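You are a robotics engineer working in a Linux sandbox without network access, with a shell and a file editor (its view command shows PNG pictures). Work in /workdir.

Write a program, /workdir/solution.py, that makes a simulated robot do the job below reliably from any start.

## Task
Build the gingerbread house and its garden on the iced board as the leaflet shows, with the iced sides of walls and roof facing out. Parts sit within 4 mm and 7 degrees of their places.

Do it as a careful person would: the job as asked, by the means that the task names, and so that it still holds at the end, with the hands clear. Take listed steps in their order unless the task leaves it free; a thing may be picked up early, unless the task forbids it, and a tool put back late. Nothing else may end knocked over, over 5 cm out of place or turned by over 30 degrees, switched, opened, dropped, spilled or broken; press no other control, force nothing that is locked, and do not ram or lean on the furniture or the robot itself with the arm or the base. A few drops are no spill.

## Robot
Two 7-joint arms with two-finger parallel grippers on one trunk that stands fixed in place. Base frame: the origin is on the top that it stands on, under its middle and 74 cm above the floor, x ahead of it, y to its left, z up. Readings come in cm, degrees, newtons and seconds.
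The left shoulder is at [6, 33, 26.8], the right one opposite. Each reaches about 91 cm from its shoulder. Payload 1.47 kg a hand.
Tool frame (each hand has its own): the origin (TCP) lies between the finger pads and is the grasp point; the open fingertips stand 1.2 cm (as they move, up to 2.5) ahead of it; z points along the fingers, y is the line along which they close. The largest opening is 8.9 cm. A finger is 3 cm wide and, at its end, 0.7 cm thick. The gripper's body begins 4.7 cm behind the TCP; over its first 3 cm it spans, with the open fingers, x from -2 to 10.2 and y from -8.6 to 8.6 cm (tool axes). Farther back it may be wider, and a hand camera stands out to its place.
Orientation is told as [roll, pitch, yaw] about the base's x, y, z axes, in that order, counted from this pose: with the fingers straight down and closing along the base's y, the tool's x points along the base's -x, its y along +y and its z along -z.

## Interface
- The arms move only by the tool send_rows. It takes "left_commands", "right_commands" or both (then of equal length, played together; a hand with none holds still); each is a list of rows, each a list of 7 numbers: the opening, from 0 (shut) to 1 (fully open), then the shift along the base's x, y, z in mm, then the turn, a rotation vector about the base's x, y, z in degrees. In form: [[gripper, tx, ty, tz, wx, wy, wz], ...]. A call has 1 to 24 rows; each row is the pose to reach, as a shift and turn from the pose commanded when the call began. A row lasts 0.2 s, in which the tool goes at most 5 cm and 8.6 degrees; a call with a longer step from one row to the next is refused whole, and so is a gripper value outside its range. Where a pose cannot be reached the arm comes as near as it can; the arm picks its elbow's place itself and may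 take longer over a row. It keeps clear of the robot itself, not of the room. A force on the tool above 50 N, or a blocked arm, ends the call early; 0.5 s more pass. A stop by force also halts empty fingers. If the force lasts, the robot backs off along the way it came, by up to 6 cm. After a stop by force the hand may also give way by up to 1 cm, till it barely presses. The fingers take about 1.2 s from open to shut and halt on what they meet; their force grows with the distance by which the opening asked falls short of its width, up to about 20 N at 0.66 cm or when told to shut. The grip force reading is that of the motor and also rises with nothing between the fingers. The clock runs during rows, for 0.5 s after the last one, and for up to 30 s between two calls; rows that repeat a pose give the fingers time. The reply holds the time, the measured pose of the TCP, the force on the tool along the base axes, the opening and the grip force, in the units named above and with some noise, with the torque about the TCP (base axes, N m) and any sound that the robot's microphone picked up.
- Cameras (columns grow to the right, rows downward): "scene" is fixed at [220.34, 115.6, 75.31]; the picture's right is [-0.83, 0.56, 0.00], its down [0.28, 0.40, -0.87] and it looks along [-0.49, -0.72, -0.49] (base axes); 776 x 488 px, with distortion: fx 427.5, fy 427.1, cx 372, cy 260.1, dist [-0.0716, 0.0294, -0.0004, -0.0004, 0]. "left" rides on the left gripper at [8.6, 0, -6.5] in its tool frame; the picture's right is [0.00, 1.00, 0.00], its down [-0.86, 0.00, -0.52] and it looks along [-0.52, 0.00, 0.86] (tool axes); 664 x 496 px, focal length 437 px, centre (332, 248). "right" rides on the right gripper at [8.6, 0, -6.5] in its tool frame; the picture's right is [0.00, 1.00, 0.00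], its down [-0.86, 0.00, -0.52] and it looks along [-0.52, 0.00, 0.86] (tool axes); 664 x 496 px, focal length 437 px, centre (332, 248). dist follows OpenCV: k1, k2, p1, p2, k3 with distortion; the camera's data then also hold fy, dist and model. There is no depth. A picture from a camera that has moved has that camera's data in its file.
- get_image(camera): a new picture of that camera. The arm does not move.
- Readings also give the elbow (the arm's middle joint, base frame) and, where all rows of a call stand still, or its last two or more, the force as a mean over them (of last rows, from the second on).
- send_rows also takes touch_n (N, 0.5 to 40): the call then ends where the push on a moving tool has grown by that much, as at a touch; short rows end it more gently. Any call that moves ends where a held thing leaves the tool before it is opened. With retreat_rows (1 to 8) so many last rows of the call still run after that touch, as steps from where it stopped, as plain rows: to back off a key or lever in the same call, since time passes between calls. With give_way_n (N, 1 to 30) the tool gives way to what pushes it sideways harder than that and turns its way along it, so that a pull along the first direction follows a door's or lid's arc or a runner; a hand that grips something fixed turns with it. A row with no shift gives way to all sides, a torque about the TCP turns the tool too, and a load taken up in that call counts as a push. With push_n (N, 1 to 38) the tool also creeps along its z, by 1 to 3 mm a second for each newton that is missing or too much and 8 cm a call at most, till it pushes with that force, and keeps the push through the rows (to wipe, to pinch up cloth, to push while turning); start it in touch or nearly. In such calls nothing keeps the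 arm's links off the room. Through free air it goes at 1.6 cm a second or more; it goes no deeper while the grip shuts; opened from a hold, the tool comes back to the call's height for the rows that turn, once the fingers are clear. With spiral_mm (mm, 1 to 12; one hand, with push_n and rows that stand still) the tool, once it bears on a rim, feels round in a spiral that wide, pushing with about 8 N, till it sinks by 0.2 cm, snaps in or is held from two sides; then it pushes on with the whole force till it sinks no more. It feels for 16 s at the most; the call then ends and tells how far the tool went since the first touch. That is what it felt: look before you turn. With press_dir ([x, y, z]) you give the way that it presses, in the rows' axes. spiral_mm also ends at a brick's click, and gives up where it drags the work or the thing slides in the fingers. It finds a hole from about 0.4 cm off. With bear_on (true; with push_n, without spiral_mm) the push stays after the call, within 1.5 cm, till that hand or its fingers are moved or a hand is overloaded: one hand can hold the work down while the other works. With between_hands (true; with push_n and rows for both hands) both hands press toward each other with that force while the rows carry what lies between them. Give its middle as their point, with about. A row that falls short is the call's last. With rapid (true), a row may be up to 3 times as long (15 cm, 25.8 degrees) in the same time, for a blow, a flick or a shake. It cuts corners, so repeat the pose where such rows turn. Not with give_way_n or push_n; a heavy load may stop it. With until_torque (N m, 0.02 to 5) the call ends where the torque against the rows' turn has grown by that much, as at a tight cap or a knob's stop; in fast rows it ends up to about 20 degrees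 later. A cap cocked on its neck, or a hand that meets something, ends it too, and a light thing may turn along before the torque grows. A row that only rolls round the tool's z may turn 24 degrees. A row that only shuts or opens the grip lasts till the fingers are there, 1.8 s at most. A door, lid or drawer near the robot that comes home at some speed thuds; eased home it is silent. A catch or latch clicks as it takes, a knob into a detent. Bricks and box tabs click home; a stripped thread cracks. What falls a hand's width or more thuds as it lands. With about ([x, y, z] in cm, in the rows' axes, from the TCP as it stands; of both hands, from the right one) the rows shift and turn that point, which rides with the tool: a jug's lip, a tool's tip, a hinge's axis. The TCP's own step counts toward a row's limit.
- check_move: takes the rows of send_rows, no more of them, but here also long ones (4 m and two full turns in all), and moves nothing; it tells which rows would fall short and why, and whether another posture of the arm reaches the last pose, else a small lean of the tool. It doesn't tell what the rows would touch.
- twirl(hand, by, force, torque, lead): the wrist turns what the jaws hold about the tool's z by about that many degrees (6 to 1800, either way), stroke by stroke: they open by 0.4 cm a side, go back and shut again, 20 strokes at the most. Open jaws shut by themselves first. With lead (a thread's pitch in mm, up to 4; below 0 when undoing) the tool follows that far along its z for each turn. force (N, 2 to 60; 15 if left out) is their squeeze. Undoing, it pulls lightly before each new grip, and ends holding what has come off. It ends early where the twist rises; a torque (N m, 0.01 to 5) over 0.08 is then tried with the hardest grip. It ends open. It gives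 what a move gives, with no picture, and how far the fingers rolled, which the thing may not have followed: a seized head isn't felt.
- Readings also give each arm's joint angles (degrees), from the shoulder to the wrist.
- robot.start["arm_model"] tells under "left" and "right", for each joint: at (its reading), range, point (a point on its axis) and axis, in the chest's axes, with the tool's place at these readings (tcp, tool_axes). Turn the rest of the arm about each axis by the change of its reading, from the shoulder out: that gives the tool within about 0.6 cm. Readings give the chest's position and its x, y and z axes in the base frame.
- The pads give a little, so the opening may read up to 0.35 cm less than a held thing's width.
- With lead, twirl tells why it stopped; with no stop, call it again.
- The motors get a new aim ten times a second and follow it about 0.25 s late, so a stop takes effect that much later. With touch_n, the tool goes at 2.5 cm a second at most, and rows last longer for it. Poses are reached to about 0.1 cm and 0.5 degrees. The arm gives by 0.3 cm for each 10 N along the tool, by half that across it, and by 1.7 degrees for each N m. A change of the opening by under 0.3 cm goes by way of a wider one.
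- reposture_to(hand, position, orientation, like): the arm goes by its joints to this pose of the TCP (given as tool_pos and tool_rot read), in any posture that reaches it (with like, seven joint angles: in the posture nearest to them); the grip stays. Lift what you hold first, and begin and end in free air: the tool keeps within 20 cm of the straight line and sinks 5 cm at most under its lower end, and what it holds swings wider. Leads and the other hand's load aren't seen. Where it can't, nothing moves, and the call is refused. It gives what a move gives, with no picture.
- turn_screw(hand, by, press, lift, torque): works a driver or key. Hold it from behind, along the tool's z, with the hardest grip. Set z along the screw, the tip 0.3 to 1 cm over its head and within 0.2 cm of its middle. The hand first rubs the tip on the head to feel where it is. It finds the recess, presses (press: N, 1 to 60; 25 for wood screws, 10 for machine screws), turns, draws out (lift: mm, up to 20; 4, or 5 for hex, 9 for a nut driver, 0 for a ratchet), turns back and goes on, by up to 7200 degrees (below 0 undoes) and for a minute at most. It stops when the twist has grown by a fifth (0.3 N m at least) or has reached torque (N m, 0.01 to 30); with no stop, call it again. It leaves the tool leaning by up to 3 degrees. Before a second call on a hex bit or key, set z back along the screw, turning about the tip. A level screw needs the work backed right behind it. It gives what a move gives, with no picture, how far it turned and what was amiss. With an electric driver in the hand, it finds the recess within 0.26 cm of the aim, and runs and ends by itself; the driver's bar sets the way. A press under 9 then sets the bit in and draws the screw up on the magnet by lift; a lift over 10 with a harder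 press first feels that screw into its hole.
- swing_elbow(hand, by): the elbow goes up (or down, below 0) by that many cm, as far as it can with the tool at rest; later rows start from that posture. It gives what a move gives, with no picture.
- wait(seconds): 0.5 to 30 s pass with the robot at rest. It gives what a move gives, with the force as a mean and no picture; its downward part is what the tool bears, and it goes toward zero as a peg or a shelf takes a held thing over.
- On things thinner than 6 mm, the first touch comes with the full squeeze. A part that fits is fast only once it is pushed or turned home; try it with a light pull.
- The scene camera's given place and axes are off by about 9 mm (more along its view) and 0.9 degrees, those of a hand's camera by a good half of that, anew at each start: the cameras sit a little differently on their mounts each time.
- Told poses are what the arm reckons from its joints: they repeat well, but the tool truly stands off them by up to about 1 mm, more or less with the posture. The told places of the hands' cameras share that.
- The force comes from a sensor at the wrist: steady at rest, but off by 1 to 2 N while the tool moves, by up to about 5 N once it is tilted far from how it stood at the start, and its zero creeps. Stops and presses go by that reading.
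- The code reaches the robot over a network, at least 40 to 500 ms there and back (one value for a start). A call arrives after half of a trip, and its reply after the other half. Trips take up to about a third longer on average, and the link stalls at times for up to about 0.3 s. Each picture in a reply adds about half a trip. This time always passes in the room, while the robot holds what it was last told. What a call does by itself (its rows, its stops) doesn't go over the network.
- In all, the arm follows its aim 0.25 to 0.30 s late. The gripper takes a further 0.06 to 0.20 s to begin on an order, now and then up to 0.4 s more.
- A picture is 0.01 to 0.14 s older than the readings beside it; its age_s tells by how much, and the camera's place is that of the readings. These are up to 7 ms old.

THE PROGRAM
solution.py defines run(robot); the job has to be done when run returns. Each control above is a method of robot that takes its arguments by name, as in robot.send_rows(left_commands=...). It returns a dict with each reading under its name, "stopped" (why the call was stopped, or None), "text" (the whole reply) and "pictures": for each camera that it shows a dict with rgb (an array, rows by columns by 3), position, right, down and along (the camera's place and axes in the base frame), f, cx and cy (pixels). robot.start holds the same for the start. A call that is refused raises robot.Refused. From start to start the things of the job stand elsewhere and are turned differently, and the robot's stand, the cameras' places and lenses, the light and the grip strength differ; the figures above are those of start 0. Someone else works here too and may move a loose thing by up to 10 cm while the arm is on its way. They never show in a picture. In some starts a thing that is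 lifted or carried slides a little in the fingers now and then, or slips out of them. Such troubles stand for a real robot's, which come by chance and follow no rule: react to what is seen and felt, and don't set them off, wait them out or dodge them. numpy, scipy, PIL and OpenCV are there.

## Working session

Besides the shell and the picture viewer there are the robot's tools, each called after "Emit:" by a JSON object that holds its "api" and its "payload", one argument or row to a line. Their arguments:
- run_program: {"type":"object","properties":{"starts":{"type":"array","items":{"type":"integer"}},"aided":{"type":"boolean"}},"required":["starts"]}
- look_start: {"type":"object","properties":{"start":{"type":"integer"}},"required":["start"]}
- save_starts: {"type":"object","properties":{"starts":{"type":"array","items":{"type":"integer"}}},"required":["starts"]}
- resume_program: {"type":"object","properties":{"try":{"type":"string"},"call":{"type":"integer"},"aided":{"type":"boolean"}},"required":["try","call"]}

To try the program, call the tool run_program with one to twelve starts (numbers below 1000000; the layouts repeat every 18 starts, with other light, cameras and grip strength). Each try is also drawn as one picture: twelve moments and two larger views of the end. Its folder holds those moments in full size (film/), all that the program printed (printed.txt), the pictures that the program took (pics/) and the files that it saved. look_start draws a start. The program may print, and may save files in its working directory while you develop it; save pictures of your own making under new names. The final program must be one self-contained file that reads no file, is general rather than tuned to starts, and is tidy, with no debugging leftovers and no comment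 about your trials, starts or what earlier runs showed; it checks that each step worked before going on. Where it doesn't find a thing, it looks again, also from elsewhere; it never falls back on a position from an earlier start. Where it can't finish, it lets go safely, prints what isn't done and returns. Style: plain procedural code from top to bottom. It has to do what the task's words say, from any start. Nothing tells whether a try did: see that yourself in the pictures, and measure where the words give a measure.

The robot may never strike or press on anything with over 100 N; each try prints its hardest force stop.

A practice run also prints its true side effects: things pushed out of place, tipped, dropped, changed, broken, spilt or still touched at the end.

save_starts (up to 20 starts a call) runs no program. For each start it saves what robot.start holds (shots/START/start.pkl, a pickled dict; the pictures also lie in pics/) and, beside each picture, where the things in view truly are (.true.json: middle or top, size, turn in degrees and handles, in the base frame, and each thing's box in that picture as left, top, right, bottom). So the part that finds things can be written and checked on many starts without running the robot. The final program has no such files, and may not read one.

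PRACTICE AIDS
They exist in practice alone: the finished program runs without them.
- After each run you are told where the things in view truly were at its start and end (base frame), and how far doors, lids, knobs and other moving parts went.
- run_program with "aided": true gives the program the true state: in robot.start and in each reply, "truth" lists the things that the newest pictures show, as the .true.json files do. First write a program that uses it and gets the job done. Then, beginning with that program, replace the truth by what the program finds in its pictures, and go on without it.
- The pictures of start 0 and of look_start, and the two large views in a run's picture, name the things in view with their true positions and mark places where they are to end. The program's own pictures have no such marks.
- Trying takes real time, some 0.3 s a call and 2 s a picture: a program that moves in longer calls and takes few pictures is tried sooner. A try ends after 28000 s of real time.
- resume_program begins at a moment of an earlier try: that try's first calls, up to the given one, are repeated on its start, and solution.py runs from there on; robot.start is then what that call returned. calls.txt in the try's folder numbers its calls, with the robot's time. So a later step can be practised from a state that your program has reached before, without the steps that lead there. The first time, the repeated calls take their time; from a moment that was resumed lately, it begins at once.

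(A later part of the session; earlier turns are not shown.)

```bash
cd /workdir && cat src/d_finding.py
```

```text
# ---------------------------------------------------------------- looking

SURVEY_SPOTS = [[(50, -42), (45, -10), (22, -8), (48, 15), (48, 46), (24, 52), (16, 12)],
                [(60, 55), (30, 32), (60, 20), (60, -15), (28, -28), (35, -55)]]
NOWHERE = shift(40, 30, -50)    # the record of a part that has not been found


def arms_by_nearness(job, spot):
    return sorted(job.arms, key=lambda arm: np.linalg.norm(arm.points[0, :2] - spot[:2]))


def look_at(job, arm, spot, distances, slants, worth=lambda eye: 0.0):
    """Takes a picture of a spot from a side that is worth it and easy to reach; None if there is none."""
    options = []
    for (rank, distance), slant, yaw in product(enumerate(distances), slants, range(0, 360, 20)):
        eye = turn(Z, yaw) @ turn(Y, 31 - slant) @ DOWN @ arm.mount
        eye[:3, 3] = spot - distance * eye[:3, 2]
        cost = rank + abs(slant - slants[0]) / 12 - worth(eye)
        options += [(cost + abs(roll) / 40, eye @ turn(Z, roll) @ inverse(arm.mount))
                    for roll in ((0, 60, -60) if slant > 40 else (0,))]
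    reachable = []
    for cost, tool in sorted(options, key=lambda option: option[0]):
        posture = best_posture(job, arm, tool, arm.posture) if len(reachable) < 12 else None
        if posture is not None and moving_clearance(job, arm, [posture]).min() > 1.6:
            effort = awkwardness(arm, posture)[0] / 2 + np.abs(posture - arm.posture).max() / 100
            reachable.append((cost + effort, posture))
    for _, posture in sorted(reachable, key=lambda option: option[0]):
        if travel(job, arm, posture):
            return take_picture(job, arm)
    return None


def look_alone(job, spot, *how):
    """The same with whichever arm can do it, while the other one keeps out of the way."""
    for arm in arms_by_nearness(job, spot):
        make_way_for(job, arm)
        view = look_at(job, arm, spot, *how)
        if view is not None:
            return view
    return None


def look_anew(job, views):
    return [take_picture(job, view.arm) for view in views]


def look_round(job, spots, slants=(0, 15, 31)):
    views = [look_alone(job, np.r_[spot, 0], (52,), slants) for spot in spots]
    return [view for view in views if view is not None]


def share_in_sight(job, eye, part, hands=()):
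    points = carry(where(part), part.shape.facets.points[::6])
    return 1 - hidden(eye, points, [*things_but(job, part), *hands]).mean()


def stands_in_deck(part):
    return getattr(part.base, "kind", None) in DECKS and part.local[2, 2] > 0.95 and part.local[2, 3] < DECK - 0.5


def in_slot(part):
    """Whether a flat part stands in a slot of a rack or of the board, which fixes its pose there."""
    return stands_in_deck(part) and part.shape.high[1] < 0.4


def fit_deck(job, views, deck, leeway=(0.3, 0.3, 0.08, 0.05, 0.05, 0.7), reaches=(8, 5, 3)):
    """Refines the record of the board or of a rack, and tells which share of its edges is in place."""
    riders = [part for part in things_on(job, deck) if in_slot(part) and deck.kind in PACKED]
    return fit(job, views, deck, leeway, reaches, riders).share


def align(job, view, deck):
    """Corrects where a view was taken from, so that it agrees with the record of the board or of a rack."""
    known = deck.local
    fit_deck(job, [view], deck)
    view.eye, deck.local = known @ inverse(deck.local) @ view.eye, known


def note_large_things(job, views, kinds):
    """Records those of the large things that the views show. True if they show all."""
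    for kind in kinds:
        pattern, least = PATTERNS[kind]
        score, frame = locate(views, pattern, near=locate(views, pattern)[1])
        if score > least and kind in job.large:
            job.large[kind].local = frame
        elif score > least:
            job.large[kind] = add_thing(job, kind, frame)
            if kind == "leaflet":
                add_thing(job, "room", np.eye(4), job.large[kind])
    for arm in job.arms if "leaflet" in job.large else []:
        arm.swing = free_swing(job, arm)
    return all(kind in job.large for kind in kinds)


def roll_and_look(job, arm, angles):
    return [take_picture(job, arm) for angle in angles if travel(job, arm, np.r_[arm.posture[:6], angle])]


def calibrate_over_board(job, arm, survey_views):
    make_way_for(job, arm)
    middle, views = middle_of(job.board) * (1, 1, 0), [view for view in survey_views if view.arm is arm]
    for drawn_in, height in product((0, 4, 8, 12), (19, 24)):
        spot = middle + height * Z + drawn_in * unit((arm.points[0] - middle) * (1, 1, 0))
        postures = [best_posture(job, arm, pose(spot) @ turn(Z, yaw) @ DOWN) for yaw in range(0, 360, 90)]
        postures = sorted((q for q in postures if q is not None), key=lambda q: q[6])
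        if postures and travel(job, arm, postures[0]):
            views += roll_and_look(job, arm, (-110, 0, 110))
            if calibrate(job, arm, views):
                return True
    return False


def survey(job):
    """Finds the leaflet, the board and the racks, and calibrates the cameras. Gives the views, or None."""
    views = []
    for arm in job.arms:
        glide(job, arm, shift(z=max(0, 35 - where(arm)[2, 3])) @ where(arm), step=4)
        eyes = {roll: tool_at(arm, np.r_[arm.posture[:6], roll]) @ arm.mount for roll in range(-160, 161, 20)}
        views += roll_and_look(job, arm, [max(eyes, key=lambda roll: point_of(inverse(eyes[roll]), 15 * X)[2])])
        glide(job, arm, shift(z=4) @ where(arm) @ turn(Y, -20))
        views.append(take_picture(job, arm))
        note_cast(arm, views)
    note_large_things(job, views, ["leaflet"])
    for spots in SURVEY_SPOTS:
        views += look_round(job, spots)
        if note_large_things(job, views, PATTERNS):
            break
    if not all(kind in job.large for kind in DECKS):
        return None
    job.board = job.large["board"]
    if not all(calibrate_over_board(job, arm, views) for arm in job.arms):
        return None
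    for view in views:
        view.eye = view.told @ view.arm.mount_error
    note_large_things(job, views, ["leaflet"])
    for kind, parts in PACKED.items():
        rack = job.large[kind]
        for part, *spot in parts:
            add_thing(job, part, pose(spot), rack)
        fit(job, views, rack, (1.5, 1.5, 0.02, 0.01, 0.01, 3), (14, 8, 5, 3), things_on(job, rack))
    add_thing(job, "clutter", where(job.large["house rack"]))
    for view in views:
        note_background(job, view)
    return views


# ---------------------------------------------------------------- finding loose parts

SIDES_UP = [np.eye(4), turn(X, 90), turn(X, -90), turn(Y, 90), turn(Y, -90), turn(X, 180)]


def ground(job, spot):
    """The height of the surface under a spot."""
    decks = [job.large[kind] for kind in DECKS]
    return DECK if clearance(np.array([[spot[0], spot[1], DECK / 2, 0]]), decks, table=False) < 0 else 0.0


def resting(form, spot, attitude, height):
    """The pose of a shape that rests in this attitude at a height, with its middle over a spot."""
    lowest = carry(attitude, form.corners)[:, 2].min()
    return pose(np.r_[spot[:2] - point_of(attitude, form.middle)[:2], height - lowest]) @ attitude


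def sightings(job, views, part):
    """Where the views show something like the part that nothing else accounts for: scores and poses."""
    form, found = part.shape, []
    colour = "stripes" if part.kind == "cane" else form.pieces[0].colour
    heights = [np.ptp(carry(side, form.corners)[:, 2]) for side in SIDES_UP]
    attitudes = [turn(Z, yaw) @ side for side, height in zip(SIDES_UP, heights) if height < 1.8 * min(heights)
                 for yaw in range(0, 360, 15)]
    offsets = pose(np.r_[[(0, 0, 0)], ring(1.3, count=6), ring(2.6, count=12)], np.tile(np.eye(3), (19, 1, 1)))
    for view in views:
        maps = evidence(job, [view], part)
        mask = np.uint8((colour_map(view, colour) > 0.6) & (morph(np.abs(maps[0][2]), cv2.MORPH_ERODE, 5) > 0))
        _, _, stats, middles = cv2.connectedComponentsWithStats(morph(mask, cv2.MORPH_CLOSE, 15))
        for blob in np.argsort(-stats[1:, cv2.CC_STAT_AREA])[:8] + 1:
            height = ground(job, on_plane(view, middles[blob], 2))
            spot = on_plane(view, middles[blob], 1 + height)
            if stats[blob, cv2.CC_STAT_AREA] >= 10 and -5 < spot[0] < 85 and abs(spot[1]) < 90:
                level = np.array([resting(form, spot, attitude, height) for attitude in attitudes])
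                guesses = (offsets[:, None] @ level).reshape(-1, 4, 4)
                found += search(maps, form, guesses, (0.6, 0.6, 0.2, 3, 3, 10), keep=2)[:1]
    return sorted((entry for entry in found if entry[0] > 0.25), key=lambda entry: -entry[0])


def pin_down(job, views, part):
    """Finds the full pose of a part in views from different sides, near its record. True if it is there."""
    if len(views) < 2:
        return False
    form, maps, rough = part.shape, evidence(job, views, part), middle_of(part)
    tumbles = np.c_[np.zeros((500, 3)), Rotation.random(500, random_state=0).as_rotvec(degrees=True)]
    starts = [where(part)]
    for view in views:
        for _, frame in sightings(job, [view], part):
            ray = point_of(frame, form.middle) - view.eye[:3, 3]
            if np.linalg.norm(point_of(frame, form.middle) - rough) < 4:
                at_depths = np.array([pose(ray * rise / ray[2]) @ frame for rise in np.arange(-2.4, 2.5, 0.3)])
                starts.append(at_depths[np.argmax(likeness(maps, form, at_depths))])
    tumbled = np.concatenate([nudged(start, tumbles, form.middle) for start in starts[:4]])
    results = []
    for _, frame in (search(maps, form, starts, (0.3, 0.3, 0.3, 5, 5, 5), keep=2)
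                     + search(maps, form, tumbled, (0.7, 0.7, 0.7, 15, 15, 15), keep=8)[:3]):
        note_pose(part, frame, part.base)
        agreeing = fit(job, views, part, (0.4, 0.4, 0.4, 8, 8, 8), (6, 4, 3, 3)).share
        results.append((agreeing, likeness(maps, form, where(part)[None])[0], where(part)))
    agreeing, alike, frame = max(results, key=lambda result: result[0] * result[1])
    note_pose(part, frame, part.base)
    (fit_in_hole if hole_under(job, part) else settle)(job, views, part)
    return agreeing > 0.55 and alike > (0.24 if part.kind == "chimney" else 0.33)


def level_attitudes(part):
    """The attitudes near its record in which a part can rest on a level surface. A gumdrop's ends look much alike."""
    axes = where(part)[:3, :3]
    if "gumdrop" in part.kind:
        return [turn(Z, angle_about(Z, Y, axes[:, 2])) @ side for side in SIDES_UP[:3]]
    up = axes @ np.round(axes[2] * 0.6)
    if up[2] < 0.95:
        return []
    return [turn(unit(np.cross(up, Z)), np.degrees(np.arccos(min(up[2], 1)))) @ pose(axes=axes)]


def hole_under(job, part):
    """The deck in which a cane stands and the bottom of its hole, or None."""
    for kind, holes in CANE_HOLES.items():
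        for foot in carry(where(job.large[kind]), [(x, y, SLOT_FLOOR) for x, y, _ in holes]):
            if part.kind == "cane" and where(part)[2, 2] > 0.95 and np.linalg.norm(where(part)[:3, 3] - foot) < 1.3:
                return job.large[kind], foot
    return None


def fit_in_hole(job, views, cane):
    """Finds which way a cane leans in its hole, and tells how well the views agree."""
    (deck, foot), results = hole_under(job, cane), []
    upright = pose(foot) @ turn(Z, angle_about(Z, X, where(cane)[:3, 0]))
    for lean in np.r_[[(0, 0, 0)], ring(5.5, count=6)]:
        note_pose(cane, nudged(upright, np.r_[0, 0, 0, lean], Z), deck)
        results.append((fit(job, views, cane, (0.05, 0.05, 0.02, 2, 2, 3), (8, 5, 3), pivot=Z), cane.local))
    seen, cane.local = max(results, key=lambda result: result[0].count)
    return seen


def settle(job, views, part):
    """Makes the record of a part exactly level, unless the views agree clearly better with a tilt."""
    frame, middle, form, results = where(part), middle_of(part), part.shape, []
    tilted = agreement(job, views, [part], 2.5)
    for attitude in level_attitudes(part):
        levels = [resting(form, middle, attitude, height) for height in (0, DECK)]
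        note_pose(part, min(levels, key=lambda level: apart(frame, level, form.middle)[0]), part.base)
        fit(job, views, part, (0.3, 0.3, 0.01, 0.05, 0.05, 5), (6, 4, 3))
        results.append((agreement(job, views, [part], 1.2).share, where(part)))
    if results:
        note_pose(part, max(results, key=lambda result: result[0])[1], part.base)
        nearly = close_to(frame, where(part), 0.3, 5, form.middle) or frame[2, 2] < -0.9
        if not nearly and agreement(job, views, [part], 2.5).count < 0.88 * tilted.count:
            note_pose(part, frame, part.base)


def look_closely(job, thing, distances=(25, 33, 42)):
    """Views of a thing from two sides, as far as they can be had."""
    views = []

    def worth(eye):
        spread = min([np.linalg.norm(eye[:3, 2] - view.eye[:3, 2]) for view in views] + [0.7])
        return 8 * share_in_sight(job, eye, thing) + 12 * spread

    for _ in range(2):
        views += filter(None, [look_alone(job, middle_of(thing), distances, (25, 12, 38), worth)])
    return views


def find(job, part, views):
    """Finds a loose part in the views or, failing that, by looking round again. True if it is found."""
    for spots in [[]] + SURVEY_SPOTS:
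        views, tried = look_round(job, spots, (22, 10, 31)) if spots else views, []
        note_pose(part, NOWHERE, None)
        for _, frame in sightings(job, views, part):
            if len(tried) < 4 and not any(close_to(frame, other, 3, 180, part.shape.middle) for other in tried):
                tried.append(frame)
                note_pose(part, frame, None)
                if pin_down(job, look_closely(job, part), part):
                    return True
    note_pose(part, NOWHERE, None)
    return False


def find_deck_again(job, deck):
    """Looks for the board or a rack round about its record, in case it was moved."""
    views = look_round(job, [middle_of(deck)[:2] + (0, aside) for aside in (-7, 7)])
    if fit_deck(job, views, deck) < 0.4 and note_large_things(job, views, [deck.kind]):
        fit_deck(job, views, deck, (1.5, 1.5, 0.02, 0.01, 0.01, 3), (14, 8, 5, 3))


def find_again(job, part):
    """Looks for a part whose record is in doubt: where it was, then round about. True if it is found."""
    if part.local is NOWHERE:
        return find(job, part, [])
    if getattr(part.base, "kind", None) in DECKS:
        find_deck_again(job, part.base)
    spot, views = middle_of(part), look_closely(job, part)
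    if in_slot(part) and agreement(job, views, [part], 4).share > 0.5:
        return True
    note_pose(part, where(part), None)
    return pin_down(job, views, part) or find(job, part, look_round(job, [spot[:2]]))
```

```bash
cd /workdir && cat src/e_planning.py src/f_handling.py
```

```text
# ---------------------------------------------------------------- planning a move

def either_way(frame, ways=2):
    return [frame @ turn(Z, yaw) for yaw in range(0, 360, 360 // ways)]


def place(name, kind, poses, lift=1.2, let_go=None, base="board"):
    """The poses that are right at a place, and those in which a part may be let go. A stopover has no name."""
    return SimpleNamespace(name=name, kind=kind, poses=poses, let_go=let_go or poses, lift=lift, base=base)


def roof_place(name, side):
    """The roof's lower edge rests in the gables' hooks; the ridge stays raised where a finger needs room."""
    seated = shift(0, 3.6, 11.8) @ turn(Z, 90 * side) @ turn(X, PITCH - 90) @ shift(0, -0.35, -7.75)
    raised_by = [seated @ shift(0, 0.35, 0.7 * np.sin(np.radians(angle))) @ turn(X, angle) @ shift(0, -0.35)
                 for angle in (1, 13)]
    return place(name, "roof", [seated], 1.2, raised_by)


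def leaflet_steps():
    sides = (("left", -1), ("right", 1))
    return [
        place("gable with the window", "back gable", [shift(0, 7.75, SLOT_FLOOR) @ turn(Z, 180)]),
        *[place(f"{name} wall", "wall", [shift(4.65 * side, 3.6, SLOT_FLOOR) @ turn(Z, 90 * side)])
          for name, side in sides],
        place("gable with the doorway", "front gable", [shift(0, -0.55, SLOT_FLOOR)]),
        place("door", "door", either_way(shift(1.8, -2.7, SLOT_FLOOR) @ turn(Z, 90))),
        *[roof_place(f"{name} roof", side) for name, side in sides],
        place("chimney", "chimney", either_way(shift(0, 3.6, 11.58))),
        *[place(f"{name} tree foot", "tree foot", either_way(shift(9.5 * side, -4.4, SLOT_FLOOR)))
          for name, side in sides],
        *[place(f"{name} tree tip", "tree tip", either_way(shift(9.5 * side, -4.4, 1.85) @ turn(Z, 90)), 4.75)
          for name, side in sides],
        *[place(f"{name} candy cane", "cane", [shift(10.2 * side, 5.6, SLOT_FLOOR) @ turn(Z, 90 - 90 * side)])
          for name, side in sides],
        *[place(f"gumdrop {k + 1}", colour + " gumdrop", either_way(shift(3.6 * k - 5.4, -7.7, SLOT_FLOOR), 6))
          for k, colour in enumerate(("orange", "purple", "purple", "orange"))],
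    ]


def holds(closing, width, points, leans, depths, cost=0.0, ahead=-Z):
    """Ways to hold a part: the tool's pose in the part's frame, the width between the fingers and a cost.

    The fingers close along an axis, lean about it from pointing ahead, and reach past a point by a depth.
    Earlier entries of the lists are the better ones.
    """
    result = []
    for (a, point), (b, lean), (c, depth) in product(enumerate(points), enumerate(leans), enumerate(depths)):
        for angle, flip in product({lean, -lean}, (1, -1)):
            along = spin(closing, angle) @ ahead
            axes = np.transpose([np.cross(flip * closing, along), flip * closing, along])
            result.append(SimpleNamespace(tool=pose(point + (depth - fingertip(width)) * along, axes), width=width,
                                          cost=cost + 0.5 * (a + b + c)))
    return result


def hook_holds():
    """A cane by the flat of its hook, across the hook, or end to end."""
    result = holds(Y, 0.96, [(0.7, 0, 7.0)], UPRIGHT, [1.6]) + holds(X, 2.98, [(1.03, 0, 6.2)], [90], [0.38], 1.0)
    for slant, width in ((12, 8.1), (3, 8.0), (21, 8.0)):
        across, _, along = spin(Y, slant).T
        result += holds(along, width, [(0.49, 0, 4.04) + x * across for x in (0, 0.7, -0.7)], [90], [0.38], 1.5, across)
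    return result


@lru_cache(maxsize=None)
def shaft_holds(roll):
    """A cane across its shaft with the fingers' ends or corners, closing at an angle to the plane of its hook."""
    result = []
    for lean, heights, cost in ((90, (4.2, 3.2, 2.1, 1.0), 0), (75, (4.2, 3.2), 0.2), (60, (3.8, 2.6), 0.6),
                                (45, (3.2, 2.0), 1.0)):
        depth = (0.38 - 1.5 * np.cos(np.radians(lean))) / np.sin(np.radians(lean))
        result += holds(spin(Z, roll) @ X, 0.96, [(0, 0, z) for z in heights], [lean], [depth], cost)
    return result


def gumdrop_holds():
    """From its tip, at a slant at which the fingers clear the ground whether it lies or stands, or from its side."""
    slants = ((0, 2.0, 0.6, 0), (45, 0.9, -0.5, 2), (30, 0.1, -1.2, 2), (60, 1.46, -0.06, 2))
    result = [hold for closing, (lean, height, depth, cost) in product(ring(1, count=12)[:6], slants)
              for hold in holds(closing, 1.8, [(0, 0, height)], [lean], [depth], cost)]
    return (result + holds(X, 1.8, [(0, 0, z) for z in (1.3, 0.5, 2.1)], [90], [0.5], 2)
            + [hold for side in (Y, -Y) for hold in holds(Z, 2.9, [(x, 0, 1.45) for x in (0, 0.9, -0.9)],
                                                          [0], [0.6], 3, side)])


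UPRIGHT = (0, 15, 30)
HOLDS = {
    "back gable": holds(Y, 0.7, [(0, 0, 10)], UPRIGHT, [2.0]),
    "front gable": holds(Y, 0.7, [(0, 0, 10)], UPRIGHT, [2.0]),
    "wall": holds(Y, 0.7, [(0, 0, 5.2)], UPRIGHT, [1.8]),
    "roof": holds(Y, 0.7, [(0, 0, 7.0)], UPRIGHT, [2.0, 1.3]),
    "door": holds(Y, 0.7, [(x, 0, 4.2) for x in (0, 0.6, -0.6)], UPRIGHT, [1.1]),
    "tree foot": holds(Y, 0.6, [(0, 0, 4.0)], UPRIGHT, [1.5]),
    "tree tip": holds(Y, 0.6, [(2.05, 0, 3.2), (-2.05, 0, 3.2)], [0], [1.5]),
    "chimney": holds(Y, 2.56, [(0, 0, 3.2)], (0, 20, 40, 60, 80), [1.2, 0.5])
    + holds(X, 3.76, [(0, 0, 3.2)], (0, 20, 40, 60, 80), [1.2, 0.5], 0.3)
    + holds(X, 3.6, [(0, 0, 1.5)], (120, 135), [0.4, 0], 3),
    "cane": hook_holds(),
}
HOLDS["purple gumdrop"] = HOLDS["orange gumdrop"] = gumdrop_holds()


def backed_off(tool, distance):
    return tool @ shift(z=-distance)


def room_for_hand(job, part, tool, width):
    """How wide the fingers can open round a part, and the room that the hand has there, open or shut."""
    def room_at(gap, tools):
        balls = carry_balls(np.array(tools), hand_balls(round(gap, 1)))
        if (balls[:, 2] - balls[:, 3]).min() < 0.03:
            return -1.0
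        return clearance(balls, things_but(job, part), table=False, enough=0.6)

    shut = room_at(width, [tool])
    for extra in (1.4, 0.9, 0.5):
        gap = min(width + extra, FULL_GAP)
        room = min(shut, room_at(gap, [tool, backed_off(tool, 2.5)])) if shut > -0.2 else shut
        if room >= min(shut, 0.2):
            break
    return gap, room


def reach(job, arm, tools, near):
    """Postures in which an arm goes straight through the poses, or None."""
    postures = [best_posture(job, arm, tools[0], near, with_other=False)]
    for tool in tools[1:]:
        options = postures_for(arm, tool)
        if postures[-1] is None or not len(options):
            return None
        changes = np.abs(options - postures[-1]).max(1)
        postures.append(options[np.argmin(changes)])
        if changes.min() > 30 or arm_clearance(job, arm, postures[-1:], []) < 0.7:
            return None
    return postures


def hover_height(job, part, target, least):
    """How far above its target a part hangs clear of everything."""
    for height in np.arange(least + 1, 13):
        if clearance(part_balls(part, shift(z=height) @ target), things_but(job, part)) > 0.9:
            break
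    return height


def ways_to_take(job, part):
    """The holds that a part offers where it is, each with the fingers' opening and the room round them."""
    if in_hand(part):
        return [(SimpleNamespace(tool=inverse(part.local), width=part.base.held_width, cost=0.0), None, 0.6)]
    offered, up = HOLDS[part.kind], where(part)[2, :3]
    if part.kind == "cane":
        offered = offered + shaft_holds(0 if up[2] > 0.9 else round(angle_about(Z, Y, up) / 15) * 15 % 180)
    ways = [(hold, *room_for_hand(job, part, where(part) @ hold.tool, hold.width))
            for hold in offered if (where(part) @ hold.tool)[2, 2] < -0.3]
    return [way for way in ways if way[2] > 0.03]


def plan_move(job, part, spot):
    """The best way for one hand to take a part and bring it to a place, or None."""
    base, options = where(job.large[spot.base]), []
    strays = [thing for thing in things_but(job, part) if thing.kind in HOLDS and not (thing.place and spot.name)]
    targets = [(frame, hover_height(job, part, base @ frame, spot.lift)) for frame in spot.let_go
               if clearance(part_balls(part, base @ frame), strays, table=False) > 0.2]
    for (hold, gap, room), (target, hover) in product(ways_to_take(job, part), targets):
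        release, room_there = room_for_hand(job, part, base @ target @ hold.tool, hold.width)
        cost = (hold.cost + 2 * sum(hold is failed for failed in part.failed_holds) + 3 * (1.2 - room - room_there)
                + min(apart(target, one)[1] for one in spot.poses) / 5)
        if room_there > 0.03:
            options.append(dict(cost=cost, hold=hold, gap=gap, release=release, target=target, hover=hover))
    best, arms = None, [part.base] if in_hand(part) else job.arms
    for option, arm in product(sorted(options, key=lambda option: option["cost"]), arms):
        if best is not None and option["cost"] + 1 > best.total:
            break
        taking, placing = where(part) @ option["hold"].tool, base @ option["target"] @ option["hold"].tool
        first = [arm.posture] * 2 if in_hand(part) else reach(job, arm, [backed_off(taking, 6), taking], arm.posture)
        last = first and reach(job, arm, [shift(z=option["hover"] + 3) @ placing, placing], first[0])
        if last:
            total = option["cost"] + awkwardness(arm, [first[1], last[1]]).sum() / 2
            if best is None or total < best.total:
                best = SimpleNamespace(**option, total=total, arm=arm, part=part, spot=spot, first=first, last=last)
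    return best


def stands(part):
    """Places where a part can stand upright for a new grip."""
    if part.kind == "cane":
        return [place(None, part.kind, either_way(shift(x, y, SLOT_FLOOR), 12), base=deck)
                for deck, holes in CANE_HOLES.items() for x, y, _ in holes]
    slots = [(rack, spot) for rack, parts in PACKED.items() for kind, *spot in parts if kind == part.kind]
    return [place(None, part.kind, either_way(pose(spot), 8 if spot[2] == DECK else 2), DECK - spot[2], base=rack)
            for rack, spot in slots or FREE_SPOTS]


def lay_bys(part):
    """Places on the racks where a part can lie for a new grip."""
    lying = [shift(z=part.shape.high[1]) @ turn(X, side) @ pose(-part.shape.middle) for side in (90, -90)]
    return [place(None, part.kind, [way @ side for way in either_way(pose(spot), 8) for side in lying], 0, base=rack)
            for rack, spot in FREE_SPOTS]


def resting_places(part):
    return lay_bys(part) if part.kind == "cane" else stands(part)


def first_move(job, part, spots):
    return next(filter(None, (plan_move(job, part, spot) for spot in spots)), None)


def leading_to(job, part, spots, goals):
    """The places, cut down to those poses from which the part can go on to one of the goals."""
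    for spot in spots:
        known, poses = (part.base, part.local), []
        for frame in spot.poses:
            part.base, part.local = job.large[spot.base], frame
            poses += [frame] * bool(first_move(job, part, goals))
        part.base, part.local = known
        if poses:
            yield place(spot.name, spot.kind, poses, spot.lift, base=spot.base)


def plan_way(job, part, goals):
    """The first move of a way to one of the goals, with up to two changes of grip; None if there is none."""
    move = first_move(job, part, goals)
    if move is None:
        upright = list(leading_to(job, part, stands(part), goals))
        move = first_move(job, part, upright) or first_move(job, part, leading_to(job, part, lay_bys(part), upright))
    return move
# ---------------------------------------------------------------- taking a part

def steady_squeeze(job, arm):
    readings = [arm.squeeze]
    for _ in range(2):
        pause(job)
        readings.append(arm.squeeze)
    return np.mean(readings)


def holding(job, arm):
    return arm.gap > arm.held_width - 0.35 and (arm.squeeze > 1.0 or steady_squeeze(job, arm) > 0.5)


def closings(kind, width):
    """For each go at gripping: how far the opening asked falls short of the part, and what squeeze is enough."""
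    feelers = [(-0.16, np.inf), (-0.08, np.inf)]
    if kind == "cane":
        return [(0.45, 3.0)] * 2
    if width < 0.65:
        return feelers + list(zip(np.linspace(0.01, 0.025, 36), np.linspace(1.9, 0.3, 36).clip(1.1)))
    if width < 1.3:
        return feelers + list(zip(np.linspace(0.06, 0.09, 10), np.linspace(2.2, 1.3, 10)))
    return [(0.18, 2.5), (0.22, 2.5), (0.26, 1.5)]


def grip(job, move):
    """Closes the fingers just enough to hold a part. True if they hold it.

    Where one finger meets a thin part well before the other, the gripper may give its full squeeze,
    which breaks a cookie. So it closes in several goes, and gives way to each push from the side.
    """
    arm, part, hold = move.arm, move.part, move.hold
    tool, centred = where(part) @ hold.tool, not in_slot(part)
    most = np.inf if part.kind == "cane" else 10
    for k, (short_by, enough) in enumerate(closings(part.kind, hold.width)):
        if not centred:
            line_up(job, arm, tool, point_of(inverse(hold.tool), 1.5 * Z), [tool[:3, 1]])
            pause(job)
        untouched = arm.force
        set_gap(job, arm, hold.width - short_by)
        push = (arm.force - untouched) @ tool[:3, 1]
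        centred = abs(push) < 0.9 or not in_slot(part)
        if not centred:
            tool = tool @ shift(y=0.05 * np.sign(push))
        elif enough - 0.6 < arm.squeeze < most and enough < steady_squeeze(job, arm) < most:
            return abs(arm.gap - hold.width) < 0.3
        set_gap(job, arm, max(move.gap - 0.07 * (k % 5), hold.width + 0.5))
    return False


def still_there(job, view, part):
    """Refines the record of a part from a view just above it. False if it is no longer there."""
    if part.base is not None:
        fit_deck(job, [view], part.base)
    if in_slot(part):
        seen = agreement(job, [view], [part], 4)
        return seen.share > 0.4 or seen.sought < 15
    before = where(part)
    if hole_under(job, part):
        seen = fit_in_hole(job, [view], part)
    else:
        seen = fit(job, [view], part, (0.3, 0.3, 0.005, 0.02, 0.02, 5 * ("gumdrop" not in part.kind)), (10, 6, 4, 3))
    return seen.share > 0.45 and close_to(before, where(part), 0.6, 12, part.shape.middle)


def reach_round(job, move):
    """Brings the open fingers down round a part, looking on the way that it is still there."""
    arm, part, hold = move.arm, move.part, move.hold
    glide(job, arm, backed_off(where(part) @ hold.tool, 6), gap=move.gap + 2, rest=1)
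    if not still_there(job, take_picture(job, arm), part):
        return False
    tool = where(part) @ hold.tool
    glide(job, arm, backed_off(tool, 5), gap=move.gap, rest=1)
    if glide(job, arm, backed_off(tool, 0.6), step=0.35, touch_n=4):
        glide(job, arm, tool, step=0.12, touch_n=3)
    if not close_to(where(arm), tool, 0.25, 2):
        return False
    if stands_in_deck(part):
        return True
    seen = agreement(job, [take_picture(job, arm)], [part], 4)
    return seen.share > 0.18 or seen.sought < 15


def take(job, move):
    """Picks up a part and lifts it clear. True if the hand then holds it."""
    arm, part, hold = move.arm, move.part, move.hold
    make_way_for(job, arm, move.first + move.last)
    if not travel(job, arm, move.first[0]):
        return False
    if not (reach_round(job, move) and grip(job, move)):
        set_gap(job, arm, max(arm.asked_gap, move.gap))
        glide(job, arm, tool_at(arm, move.first[0]))
        part.lost = True
        return False
    planned, pads = inverse(hold.tool), hold.tool[:3, 3]
    way_out = where(part)[:3, 2] if where(part)[2, 2] > 0.95 else Z
    offset = difference(planned, inverse(where(arm)) @ where(part), pads)
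    part.base, part.local, part.place = arm, nudged(planned, offset * (1, 0, 1, 0, 1, 0), pads), None
    arm.held_width = hold.width
    glide(job, arm, *(pose(height * way_out) @ where(arm) for height in (0.7, 1.5, 6)), step=1.2)
    return True


# ---------------------------------------------------------------- placing a part

def watch(job, move):
    """Brings the other hand's camera to where it sees the held part from its flat side."""
    arm, part = move.arm, move.part
    hand = SimpleNamespace(shape=hand_shape(round(arm.gap, 1)), base=arm, local=np.eye(4))

    def worth(eye):
        facing = abs(eye[:3, 2] @ where(arm)[:3, 1])
        return 16 * min(share_in_sight(job, eye, part, [hand]), 0.3) + 12 * min(facing, 0.8)

    arm.bound_for = move.last
    view = look_at(job, other_arm(job, arm), middle_of(part) - 3 * Z, (29, 23, 38, 48), (55, 45, 65), worth)
    arm.bound_for = []
    return view


def measure_hold(job, views, part):
    """Finds how a part sits in the fingers. It is taken to have slid only where that fits clearly better."""
    axes, known, pads = where(part.base)[:3, :3], where(part), point_of(inverse(part.local), Z)
    plain = fit(job, views, part, (0.12, 0.04 * (part.kind == "cane"), 0.05, 0, 0.7, 0), (6, 4, 3), axes=axes)
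    best, least, leeway = part.local, plain.count + 6, np.array([0.4, 0, 0.4, 0, 6, 0])
    for start in (known, search(evidence(job, views, part), part.shape, [known], 2 * leeway, axes)[0][1]):
        note_pose(part, start, part.base)
        result = fit(job, views, part, leeway * (0.4, 0, 0.4, 0, 1, 0), (10, 6, 4, 3), axes=axes, pivot=pads)
        if result.count > least and result.share > max(plain.share + 0.1, 0.5):
            best, least = part.local, result.count + 3
    part.local = best


def aim(job, move, views):
    """Measures the place and how the part sits in the fingers. Gives the tool's pose at the place."""
    base = job.large[move.spot.base]
    fit_deck(job, views[:1], base)
    for view in views[1:]:
        align(job, view, base)
    measure_hold(job, views, move.part)
    return where(base) @ move.target @ inverse(move.part.local)


def next_try(tool, held, missed):
    """Where the place most likely is, given the measured pose of the tool and those at which the part met the rim."""
    offsets = np.array(list(product(np.linspace(-0.3, 0.3, 31), repeat=2)))
    chance = (1 + (offsets ** 2).sum(1) / 0.11 ** 2) ** -2
    for miss in missed:
        chance *= 1 - 0.8 * np.exp(-((offsets - difference(tool, miss, held[:3, 3])[:2]) ** 2).sum(1) / 0.055 ** 2)
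    return shift(*offsets[np.argmax(chance)]) @ tool


def meets_side(job, arm):
    """Whether the held part meets the side of a hole when it is moved a little across."""
    here = where(arm)
    met = not glide(job, arm, here @ shift(y=0.4), step=0.06, touch_n=1.2)
    glide(job, arm, here)
    return met


def push_home(job, move, tool):
    """Lowers the part into its place until it bears. True if it went in, False if it met the rim.

    A cane's rounded end finds the hole if it is pushed again.
    """
    arm, lift, rounded = move.arm, move.spot.lift, move.part.kind == "cane"
    glide(job, arm, shift(z=move.hover) @ tool)
    if not glide(job, arm, shift(z=lift + 0.5) @ tool, step=0.4, touch_n=3):
        return False
    line_up(job, arm, shift(z=lift + 0.25) @ tool, move.part.local[:3, 3], [X, Y])
    for force in (1.2, 2.0, 3.0) + (3.0,) * rounded:
        glide(job, arm, at_height(where(arm), tool[2, 3] - 0.15), step=0.1, touch_n=force)
        to_go = where(arm)[2, 3] - tool[2, 3]
        if to_go < 0.2 or (to_go > lift - 0.35 and (force > 2.5 or not rounded)):
            break
    return to_go < 0.3 or (rounded and to_go < lift - 0.45 and meets_side(job, arm))


def insert(job, move, views):
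    """Fits the held part into its place, measuring anew from above after each miss. True once it is in."""
    arm, part, above, doubted, missed = move.arm, move.part, where(move.arm), None, []
    for _ in range(24):
        tool, held = aim(job, move, views), part.local
        if room_for_hand(job, part, tool, move.hold.width)[1] < -0.15:
            return False
        if not push_home(job, move, next_try(tool, held, missed)):
            missed.append(where(arm))
        elif holding(job, arm):
            seen = aim(job, move, look_anew(job, views)) if doubted is None else doubted
            part.local, doubted = held, tool
            if close_to(seen @ held, tool @ held, 0.35, 5, part.shape.middle):
                return True
        glide(job, arm, at_height(where(arm), tool[2, 3] + move.hover), above, step=1.2)
        if not holding(job, arm):
            return False
        views = look_anew(job, views)
    return False


def put(job, move):
    """Carries the held part to its place, fits it and lets go. True if it went home."""
    arm, part, home = move.arm, move.part, False
    make_way_for(job, arm, move.last)
    if holding(job, arm) and travel(job, arm, move.last[0]) and holding(job, arm):
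        views = [view for view in (watch(job, move), take_picture(job, arm))[::-1] if view is not None]
        home = insert(job, move, views)
    if home:
        set_gap(job, arm, move.release)
        part.base = job.large[move.spot.base]
        part.local = min(move.spot.poses, key=lambda frame: sum(apart(frame, move.target)))
        glide(job, arm, backed_off(where(arm), 2.5), step=0.3)
        glide(job, arm, backed_off(where(arm), 5))
        move.views = look_anew(job, views)
    elif not holding(job, arm):
        note_pose(part, resting(part.shape, middle_of(part), turn(X, 90), 0), None)
        part.lost = True
    make_way_for(job, arm)
    return home
```

```bash
cd /workdir && cat src/g_job.py; cat dev/off.py; cat dev/debug.py; cat mk.sh dev/sum.sh
```

```text
# ---------------------------------------------------------------- the job

def carry_out(job, move):
    done = (in_hand(move.part) or take(job, move)) and put(job, move)
    if not done:
        move.part.failed_holds.append(move.hold)
    return done


def at_place(job, part, spot):
    """Whether the record of a part lies within the task's limits of a place."""
    local = inverse(where(job.board)) @ where(part)
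    if part.kind == "cane":
        turned = angle_about(Z, local[:3, 0], spot.poses[0][:3, 0])
        return close_to(local, spot.poses[0], 0.4, 12, Z) and abs(turned) < 7     # its hole bounds the lean
    if "gumdrop" in part.kind:
        return close_to(local, spot.poses[0], 0.4, 180, part.shape.middle) and local[2, 2] > np.cos(np.radians(7))
    return any(close_to(local, frame, 0.4, 7, part.shape.middle) for frame in spot.poses)


def seen_at(job, part, spot, views):
    known = part.local
    for view in views:
        align(job, view, job.board)
    if hole_under(job, part):
        seen = fit_in_hole(job, views, part)
    else:
        seen = fit(job, views, part, (0.1, 0.1, 0.1, 1.5, 1.5, 2))
    right = seen.share > 0.4 and at_place(job, part, spot)
    part.local = known
    return right


def sits_right(job, part, spot, views):
    """Checks in the views that a part sits at its place; in doubt, it takes a closer look."""
    known, right = part.local, seen_at(job, part, spot, views)
    if not right:
        views = look_closely(job, part) or views
        right = seen_at(job, part, spot, views)
    if not right:
        present = likeness(evidence(job, views, part), part.shape, where(part)[None])[0] > -0.05
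        found = pin_down(job, views, part)
        right = at_place(job, part, spot) if found else present
        part.lost = not (found or present)
    if right:
        part.local, part.place = known, spot
    else:
        note_pose(part, where(part), None)
        part.place = None
    return right


def next_move(job, parts, goals):
    """The next move toward bringing one of the parts to one of the goals, or None."""
    for part in parts:
        part.lost = part.lost and not find_again(job, part)
        if part.lost:
            return None
    parts = [part for part in parts if in_hand(part)] or [part for part in parts if not in_slot(part)] or parts
    return next(filter(None, (plan(job, part, goals) for plan in (first_move, plan_way) for part in parts)), None)


def fill(job, spot):
    """Does one step of the leaflet. True once the part is seen to sit at its place."""
    parts = [part for part in job.things if part.kind == spot.kind and part.place is None]
    goals, stuck = [spot], False
    for _ in range(16):
        move = next_move(job, parts, goals)
        if move is None and stuck:
            break
        goals, stuck = [spot], move is None
        if stuck:
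            for part in [] if any(map(in_hand, parts)) else parts:
                clear_round(job, part)
                part.lost = True
        elif carry_out(job, move):
            if move.spot is spot and sits_right(job, move.part, spot, move.views):
                return True
        elif in_hand(move.part):
            goals = resting_places(move.part)
    return False


def filled(job, spot):
    return any(thing.place is spot for thing in job.things)


def set_aside(job, part, in_the_way):
    """Takes a loose part to a rack, if it is in the way."""
    for _ in range(6):
        move = (in_hand(part) or in_the_way(part)) and next_move(job, [part], resting_places(part))
        if not move or carry_out(job, move):
            return


def on_board(job, part):
    return (np.abs(carry(inverse(where(job.board)) @ where(part), part.shape.corners)) < (12.5, 9.5, 15)).all(1).any()


def clear_round(job, part):
    """Sets aside the loose parts that lie close to this one."""
    for other in things_but(job, part):
        if other.kind in HOLDS and other.base is None:
            set_aside(job, other, lambda one: clearance(part_balls(part, where(part)), [one], table=False) < 2.5)


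def inspect(job):
    """Looks over the finished work, and takes each part that has left its place off the list."""
    views = look_closely(job, job.board, (40, 48))
    for view in views:
        align(job, view, job.board)
    for part in things_on(job, job.board):
        seen = agreement(job, views, [part], 4)
        if seen.sought >= 30 and seen.share < 0.3:
            sits_right(job, part, part.place, views)


def build(job, steps):
    views = survey(job) or survey(job)
    if views is None:
        return
    loose = [add_thing(job, kind, NOWHERE) for kind in ("chimney", "cane", "cane")]
    for part in loose:
        part.lost = not find(job, part, views)
    for part in loose:
        set_aside(job, part, lambda one: on_board(job, one))
    for _ in range(2):
        if not all(filled(job, spot) or fill(job, spot) for spot in steps):
            return
        inspect(job)
        if all(filled(job, spot) for spot in steps):
            return


def set_down(job, part):
    """Leaves a held part on a rack."""
    arm, move = part.base, first_move(job, part, lay_bys(part) + stands(part))
    if move is None or not put(job, move):
        glide(job, arm, at_height(where(arm), 2.5), step=0.3, touch_n=2)
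        set_gap(job, arm, arm.held_width + 0.9)
        glide(job, arm, backed_off(where(arm), 7), step=0.5)


def run(robot):
    job = SimpleNamespace(robot=robot, arms=[load_arm(robot.start, hand) for hand in ("left", "right")],
                          things=[], large={})
    note_readings(job, robot.start)
    job.trunk = add_thing(job, "trunk", np.eye(4))
    steps = leaflet_steps()
    build(job, steps)
    for part in filter(in_hand, job.things):
        set_down(job, part)
    for arm in job.arms:
        park(job, arm)
    left = [spot.name for spot in steps if not filled(job, spot)]
    print("Not done: " + ", ".join(left) if left else "The house and its garden are built.")
import sys,time; sys.path.insert(0,'dev')
from util import *
import glob
for f in sorted(glob.glob('src/*.py')): exec(open(f).read())
np.set_printoptions(precision=2,suppress=True,linewidth=170)
class Fake:
    def get_image(self,camera): return dict(pictures={camera:self.p})
def mkjob(d):
    job=SimpleNamespace(robot=Fake(),arms=[load_arm(d,h) for h in('left','right')],things=[]);note_readings(job,d);return job
def mkview(job,l):
    p=dict(l['pic']);p['rgb']=cv2.imdecode(p['rgb'],1);job.robot.p=p
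    arm=job.arms[l['hand']=='right'];arm.gap=l['gap'];arm.local=l['tool'];arm.posture=l['q']
    v=take_picture(job,arm);v.name=l['name'];return v
def yaw(T): return angle_about(Z,X,T[:3,0])
def draw(job,v,things=None,sc=1,crop=None):
    im=cv2.resize(v.rgb.astype(np.uint8),None,fx=sc,fy=sc,interpolation=cv2.INTER_CUBIC)
    for t in things or job.things:
        if t.kind in('trunk','clutter','room'):continue
        P=carry(where(t),next(edges_of(v,t,3.5)))
        P=P[~hidden(v.eye,P,things_but(job,t)+v.hands)]
        for q in (project(v,P)+.5)*sc-.5:
            if abs(q).max()<5000: cv2.circle(im,tuple(np.round(q).astype(int).tolist()),1 if sc>1 else 0,(0,0,255),-1)
    if crop:
        q=((project(v,point_of(where(things[0]),things[0].shape.middle)))*sc).astype(int);q=np.clip(q,crop,np.array(im.shape[1::-1])-crop)
        im=im[q[1]-crop:q[1]+crop,q[0]-crop:q[0]+crop]
    return im
def loadrun(r):
    return pickle.load(open(glob.glob(f'runs/{r}*/log.pkl')[0] if not glob.glob(f'runs/{r}/log.pkl') else f'runs/{r}/log.pkl','rb'))
def job_of(st):
    job=SimpleNamespace(robot=Fake(),arms=[SimpleNamespace(**a) for a in st['arms']],things=[],large={})
    for k,l,b,p,lost in st['things']:
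        t=add_thing(job,k,l.copy());t.lost=lost
        if p: t.place=[s for s in leaflet_steps() if s.name==p][0]
        if k in PATTERNS: job.large[k]=t
    for t,(k,l,b,p,lost) in zip(job.things,st['things']): t.base=None if b is None else job.arms[b=='right'] if isinstance(b,str) else job.things[b]
    job.board=job.large.get("board");job.trunk=job.things[0];return job
def at(D,k):
    l=D['log'][k];job=job_of(l['state']);p=dict(l['pic']);p['rgb']=cv2.imdecode(p['rgb'],1)[...,::-1].copy();job.robot.p=p
    if 'cast' not in D:
        for a in job.arms: note_cast(a,[SimpleNamespace(arm=a,rgb=cv2.imdecode(x['pic']['rgb'],1)[...,::-1]) for x in [x for x in D['log'] if x['hand']==a.hand][:2]])
        D['cast']=[a.cast for a in job.arms]
    for a,c in zip(job.arms,D['cast']): a.cast=c
    v=take_picture(job,job.arms[l['hand']=='right']);v.truth=l['truth'];v.name=l['name'];return job,v


# ======== debug add-on
import pickle, time, traceback, sys
np.set_printoptions(precision=2, suppress=True, linewidth=200)
DBG = SimpleNamespace(job=None, t=0, truth=None, log=[], out=[], t0=time.time(), n=0, skip=False, failed=[], legs=[], cpu=0)
NAMES = {'back gable':'gable with window','front gable':'gable with doorway','wall':'side wall cookie','roof':'roof cookie','door':'red door cookie','chimney':'chimney cookie','tree foot':'tree cookie with a foot','tree tip':'tree cookie with a tip','cane':'candy cane','board':'iced board','purple gumdrop':'gumdrop','orange gumdrop':'gumdrop'}
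def say(*a):
    DBG.out.append(f"[{DBG.n} {DBG.t:.0f}s/{time.time()-DBG.t0:.0f} p{len(DBG.log)-1}] " + ' '.join(f'{x:.2f}' if isinstance(x, (float, np.floating)) else str(x) for x in a))
def off(thing):
    T = [t for t in DBG.truth or [] if t['name'] == NAMES.get(thing.kind)]
    if not T: return ''
    t = min(T, key=lambda t: np.linalg.norm(t['centre'] - middle_of(thing)))
    return f"true-est {np.array(t['centre']) - middle_of(thing)} " + f"y{t['yaw']:.0f} t{t['tilt']}"
def state(job):
    idx = lambda b: None if b is None else b.hand if hasattr(b, 'hand') else [k for k, t in enumerate(job.things) if t is b][0]
    return dict(things=[(t.kind, t.local.copy(), idx(t.base), t.place and t.place.name, t.lost) for t in job.things], arms=[dict(vars(a)) for a in job.arms])
def wrap(name, show):
    f = globals()[name]
    def g(*a, **k):
        t = time.process_time(); r = f(*a, **k); t = time.process_time() - t
        m = show(r, *a, **k)
        if m is not None: say(name, *m, *([f'cpu {t:.1f}'] if t > 1 else []))
        return r
    globals()[name] = g
_fit = fit
def fit(job, views, thing, *a, **k):
    s = where(thing); r = _fit(job, views, thing, *a, **k); who = sys._getframe(1).f_code.co_name
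    if who not in ('calibrate', 'pin_down', 'measure_hold', 'fit_in_hole'): say('  fit', who, thing.kind, [v.k for v in views], f'{r.count:.0f}/{r.sought}', difference(s, where(thing), thing.shape.middle), off(thing))
    return r
_tp = take_picture
def take_picture(job, arm):
    v = _tp(job, arm); v.k = len(DBG.log); DBG.job = job
    p = dict(DBG.pic); p['rgb'] = cv2.imencode('.jpg', p['rgb'][..., ::-1], [cv2.IMWRITE_JPEG_QUALITY, 97, cv2.IMWRITE_JPEG_SAMPLING_FACTOR, cv2.IMWRITE_JPEG_SAMPLING_FACTOR_444])[1]
    DBG.log.append(dict(name=sys._getframe(1).f_code.co_name, hand=arm.hand, pic=p, truth=DBG.truth, state=state(job), n=DBG.n))
    return v
wrap('locate', lambda r, views, p, near=None: None if near is not None else (r[0], r[1][:2, 3], angle_about(Z, X, r[1][:3, 0])))
wrap('calibrate', lambda r, job, arm, v: (arm.hand, r, difference(np.eye(4), arm.mount_error), off(job.board)))
wrap('travel', lambda r, job, arm, q: None if r else ('FAILED', arm.hand, arm.posture, q))
wrap('look_at', lambda r, job, arm, spot, *a: None if r else ('NO VIEW', arm.hand, spot))
wrap('pin_down', lambda r, job, v, p: (p.kind, r, middle_of(p), where(p)[2, :3], off(p)))
wrap('next_move', lambda m, job, p, s, *a: ('=====', s[0].name, *((m.spot.name or m.spot.base + str(m.spot.lift), m.arm.hand, 'w', m.hold.width, m.hold.cost, m.cost, m.total, 'gap', m.gap, m.release, 'hover', m.hover) if m else ['NONE'])))
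wrap('take', lambda r, job, m: (r, m.arm.squeeze, off(m.part)))
wrap('push_home', lambda r, job, m, tool: (r, difference(tool @ m.part.local, where(m.part))[:3]))
wrap('sits_right', lambda r, job, p, s, v: (r, off(p)))
wrap('still_there', lambda r, job, v, p: None if r else (r, off(p)))
wrap('reach_round', lambda r, job, m: None if r else (r, off(m.part)))
wrap('find', lambda r, job, p, v: (p.kind, 'LOST') if not r else None)
wrap('find_again', lambda r, job, p: (p.kind, r, off(p)))
wrap('line_up', lambda r, job, a, t, p, w: (w @ difference(t, where(a), p)[:3] * 100,))
wrap('fit_in_hole', lambda r, job, v, p: ([x.k for x in v], f'{r.count:.0f}/{r.sought}', where(p)[2, :2] * 57.3, angle_about(Z, X, where(p)[:3, 0]), off(p)))
wrap('meets_side', lambda r, job, a: (r,))
wrap('inspect', lambda r, job: ())
wrap('holding', lambda r, job, a: None if r else (r, a.gap, a.squeeze))
_ag = agreement
def agreement(job, views, things, *a):
    r = _ag(job, views, things, *a); who = sys._getframe(1).f_code.co_name
    if who != 'fit': say('  agree', who, things[0].kind, [v.k for v in views], f'{r.count:.0f}/{r.sought}')
    return r
_grip = grip
def grip(job, move):
    n = DBG.n; DBG.goes = []; r = _grip(job, move); arm = move.arm; say('  grip', r, 'calls', DBG.n - n, arm.gap, arm.asked_gap, arm.squeeze, '|', *DBG.goes); return r
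_sg = set_gap
def set_gap(job, arm, gap):
    f, closing = arm.force, gap < arm.asked_gap; _sg(job, arm, gap); p = (arm.force - f) @ where(arm)[:3, 1]
    if closing and sys._getframe(1).f_code.co_name == 'grip': DBG.goes.append(f'{arm.squeeze:.0f}' + (f'({p:+.1f})' if abs(p) > .4 else '') + (' recentred' if abs(p) > .9 and gap < .9 and gap > .55 else '') + (' LATCH' if arm.squeeze > 9 and arm.gap < .9 else ''))
_mh = measure_hold
def measure_hold(job, views, part):
    s = part.local; r = _mh(job, views, part); r = [_ag(job, [v], [part]) for v in views]; say('  hold', [v.k for v in views], *[f'{x.count:.0f}/{x.sought}' for x in r], difference(s, part.local)[[0, 2, 4]], off(part)); return r
_fill = fill
def fill(job, spot):
    if DBG.skip and spot.kind in ('roof', 'chimney') or spot.name in DBG.failed: return True
    r = _fill(job, spot); say('FILL', spot.name, r)
    if not r: print('FAILED', spot.name); DBG.skip = True; DBG.failed.append(spot.name)
    return True
wrap('put', lambda r, job, m: (r, off(m.part)))
_run = run
def run(robot):
    def spy(name):
        f = getattr(robot, name)
        def g(**k):
            DBG.n += 1
            if name == 'reposture_to' and DBG.job: DBG.legs.append(dict(n=DBG.n, k=len(DBG.log) - 1, hand=k['hand'], like=k['like'], q=[a.posture for a in DBG.job.arms], gap=[a.gap for a in DBG.job.arms], t0=DBG.t + min(time.process_time() - DBG.cpu, 30), end=None))
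            try: r = f(**k)
            except robot.Refused as e: say('REFUSED', name, str(e)[:150]); raise
            DBG.t = r.get('time_s', DBG.t + min(time.process_time() - DBG.cpu, 30)); DBG.cpu = time.process_time(); T = r.get('truth')
            if T: DBG.truth = T['things'] if isinstance(T, dict) else T
            if name == 'get_image': DBG.pic = r['pictures'][k['camera']]
            h = k.get('hand') or ('left' if 'left_commands' in k else 'right')
            extra = [l for l in r['text'].split('\n') if 'sound' in l.lower() or 'heard' in l.lower() or 'leant' in l]
            if r.get('stopped') or extra: say('    stop', name, h, r.get(h + '_tool_pos'), r.get(h + '_wrist_force'), r.get(h + '_finger_gap'), r.get(h + '_grasp_force'), str(r.get('stopped')).split(';')[0].replace('the force on the tool changed by as much as was asked', 'touch')[:140], extra or '')
            if name == 'reposture_to':
                if DBG.job: DBG.legs[-1].update(end=r[h + '_joint angles'], t1=DBG.t, stopped=r.get('stopped'))
                dq = np.abs(np.array(r[h + '_joint angles']) - k['like']).max()
                if dq > 15: say('    posture off', h, dq)
            return r
        setattr(robot, name, g)
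    for n in ('send_rows', 'reposture_to', 'get_image', 'wait'): spy(n)
    try: _run(robot)
    except Exception: say(traceback.format_exc()); print(traceback.format_exc()[-600:])
    say('END'); print(DBG.out[-1])
    open('log.txt', 'w').write('\n'.join(DBG.out) + '\n')
    pickle.dump(dict(legs=DBG.legs, log=DBG.log, end=DBG.job and state(DBG.job)), open('log.pkl', 'wb'))
#!/bin/bash
# mk.sh [final|extra.py]
cd /workdir; python3 - "$@" <<'P'
import glob,sys
s='\n\n'.join(open(f).read() for f in sorted(glob.glob('src/*.py')))
if sys.argv[1:]!=['final']: s+=''.join(open(f).read() for f in sys.argv[1:])+open('dev/debug.py').read()
open('solution.py','w').write(s);compile(s,'solution.py','exec');print(len(s.split('\n')),'lines')
P
#!/bin/bash
# sum.sh RUN.. : one line per step with its troubles
for r in "$@"; do echo "== $r"; python3 - $r <<'Q'
import sys,re,collections
c=collections.Counter();out=[]
for l in open(f'/workdir/runs/{sys.argv[1]}/log.txt'):
    for key,pat in dict(miss='push_home False',moves='=====',none='NONE',gone='still_there False',reach='reach_round False',nogrip='grip False',slip='holding False|left the tool',nopin='pin_down .* False',lost='LOST',travel='travel FAILED',refused='REFUSED',noview='NO VIEW',unput='put False',wrong='sits_right False',blocked='blocked',thud='thud',crash='crash',trace='Traceback',recentre='recentred',LATCH='LATCH',off='posture off',leant='leant',side='meets_side',FORCE='passed its limit').items():
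        if re.search(pat,l): c[key]+=1
    m=re.search(r'^\[(\d+).*FILL (.*) (True|False)',l)
    if m:
        if c['moves']==1: del c['moves']
        if c or m[3]=='False': out.append(f"{m[2]}@{m[1]}{'' if m[3]=='True' else ' FAILED'}: "+' '.join(f'{k}{v}' for k,v in c.items()))
        c.clear()
if c: out.append('end: '+' '.join(f'{k}{v}' for k,v in c.items()))
print(' | '.join(out))
Q
done
```

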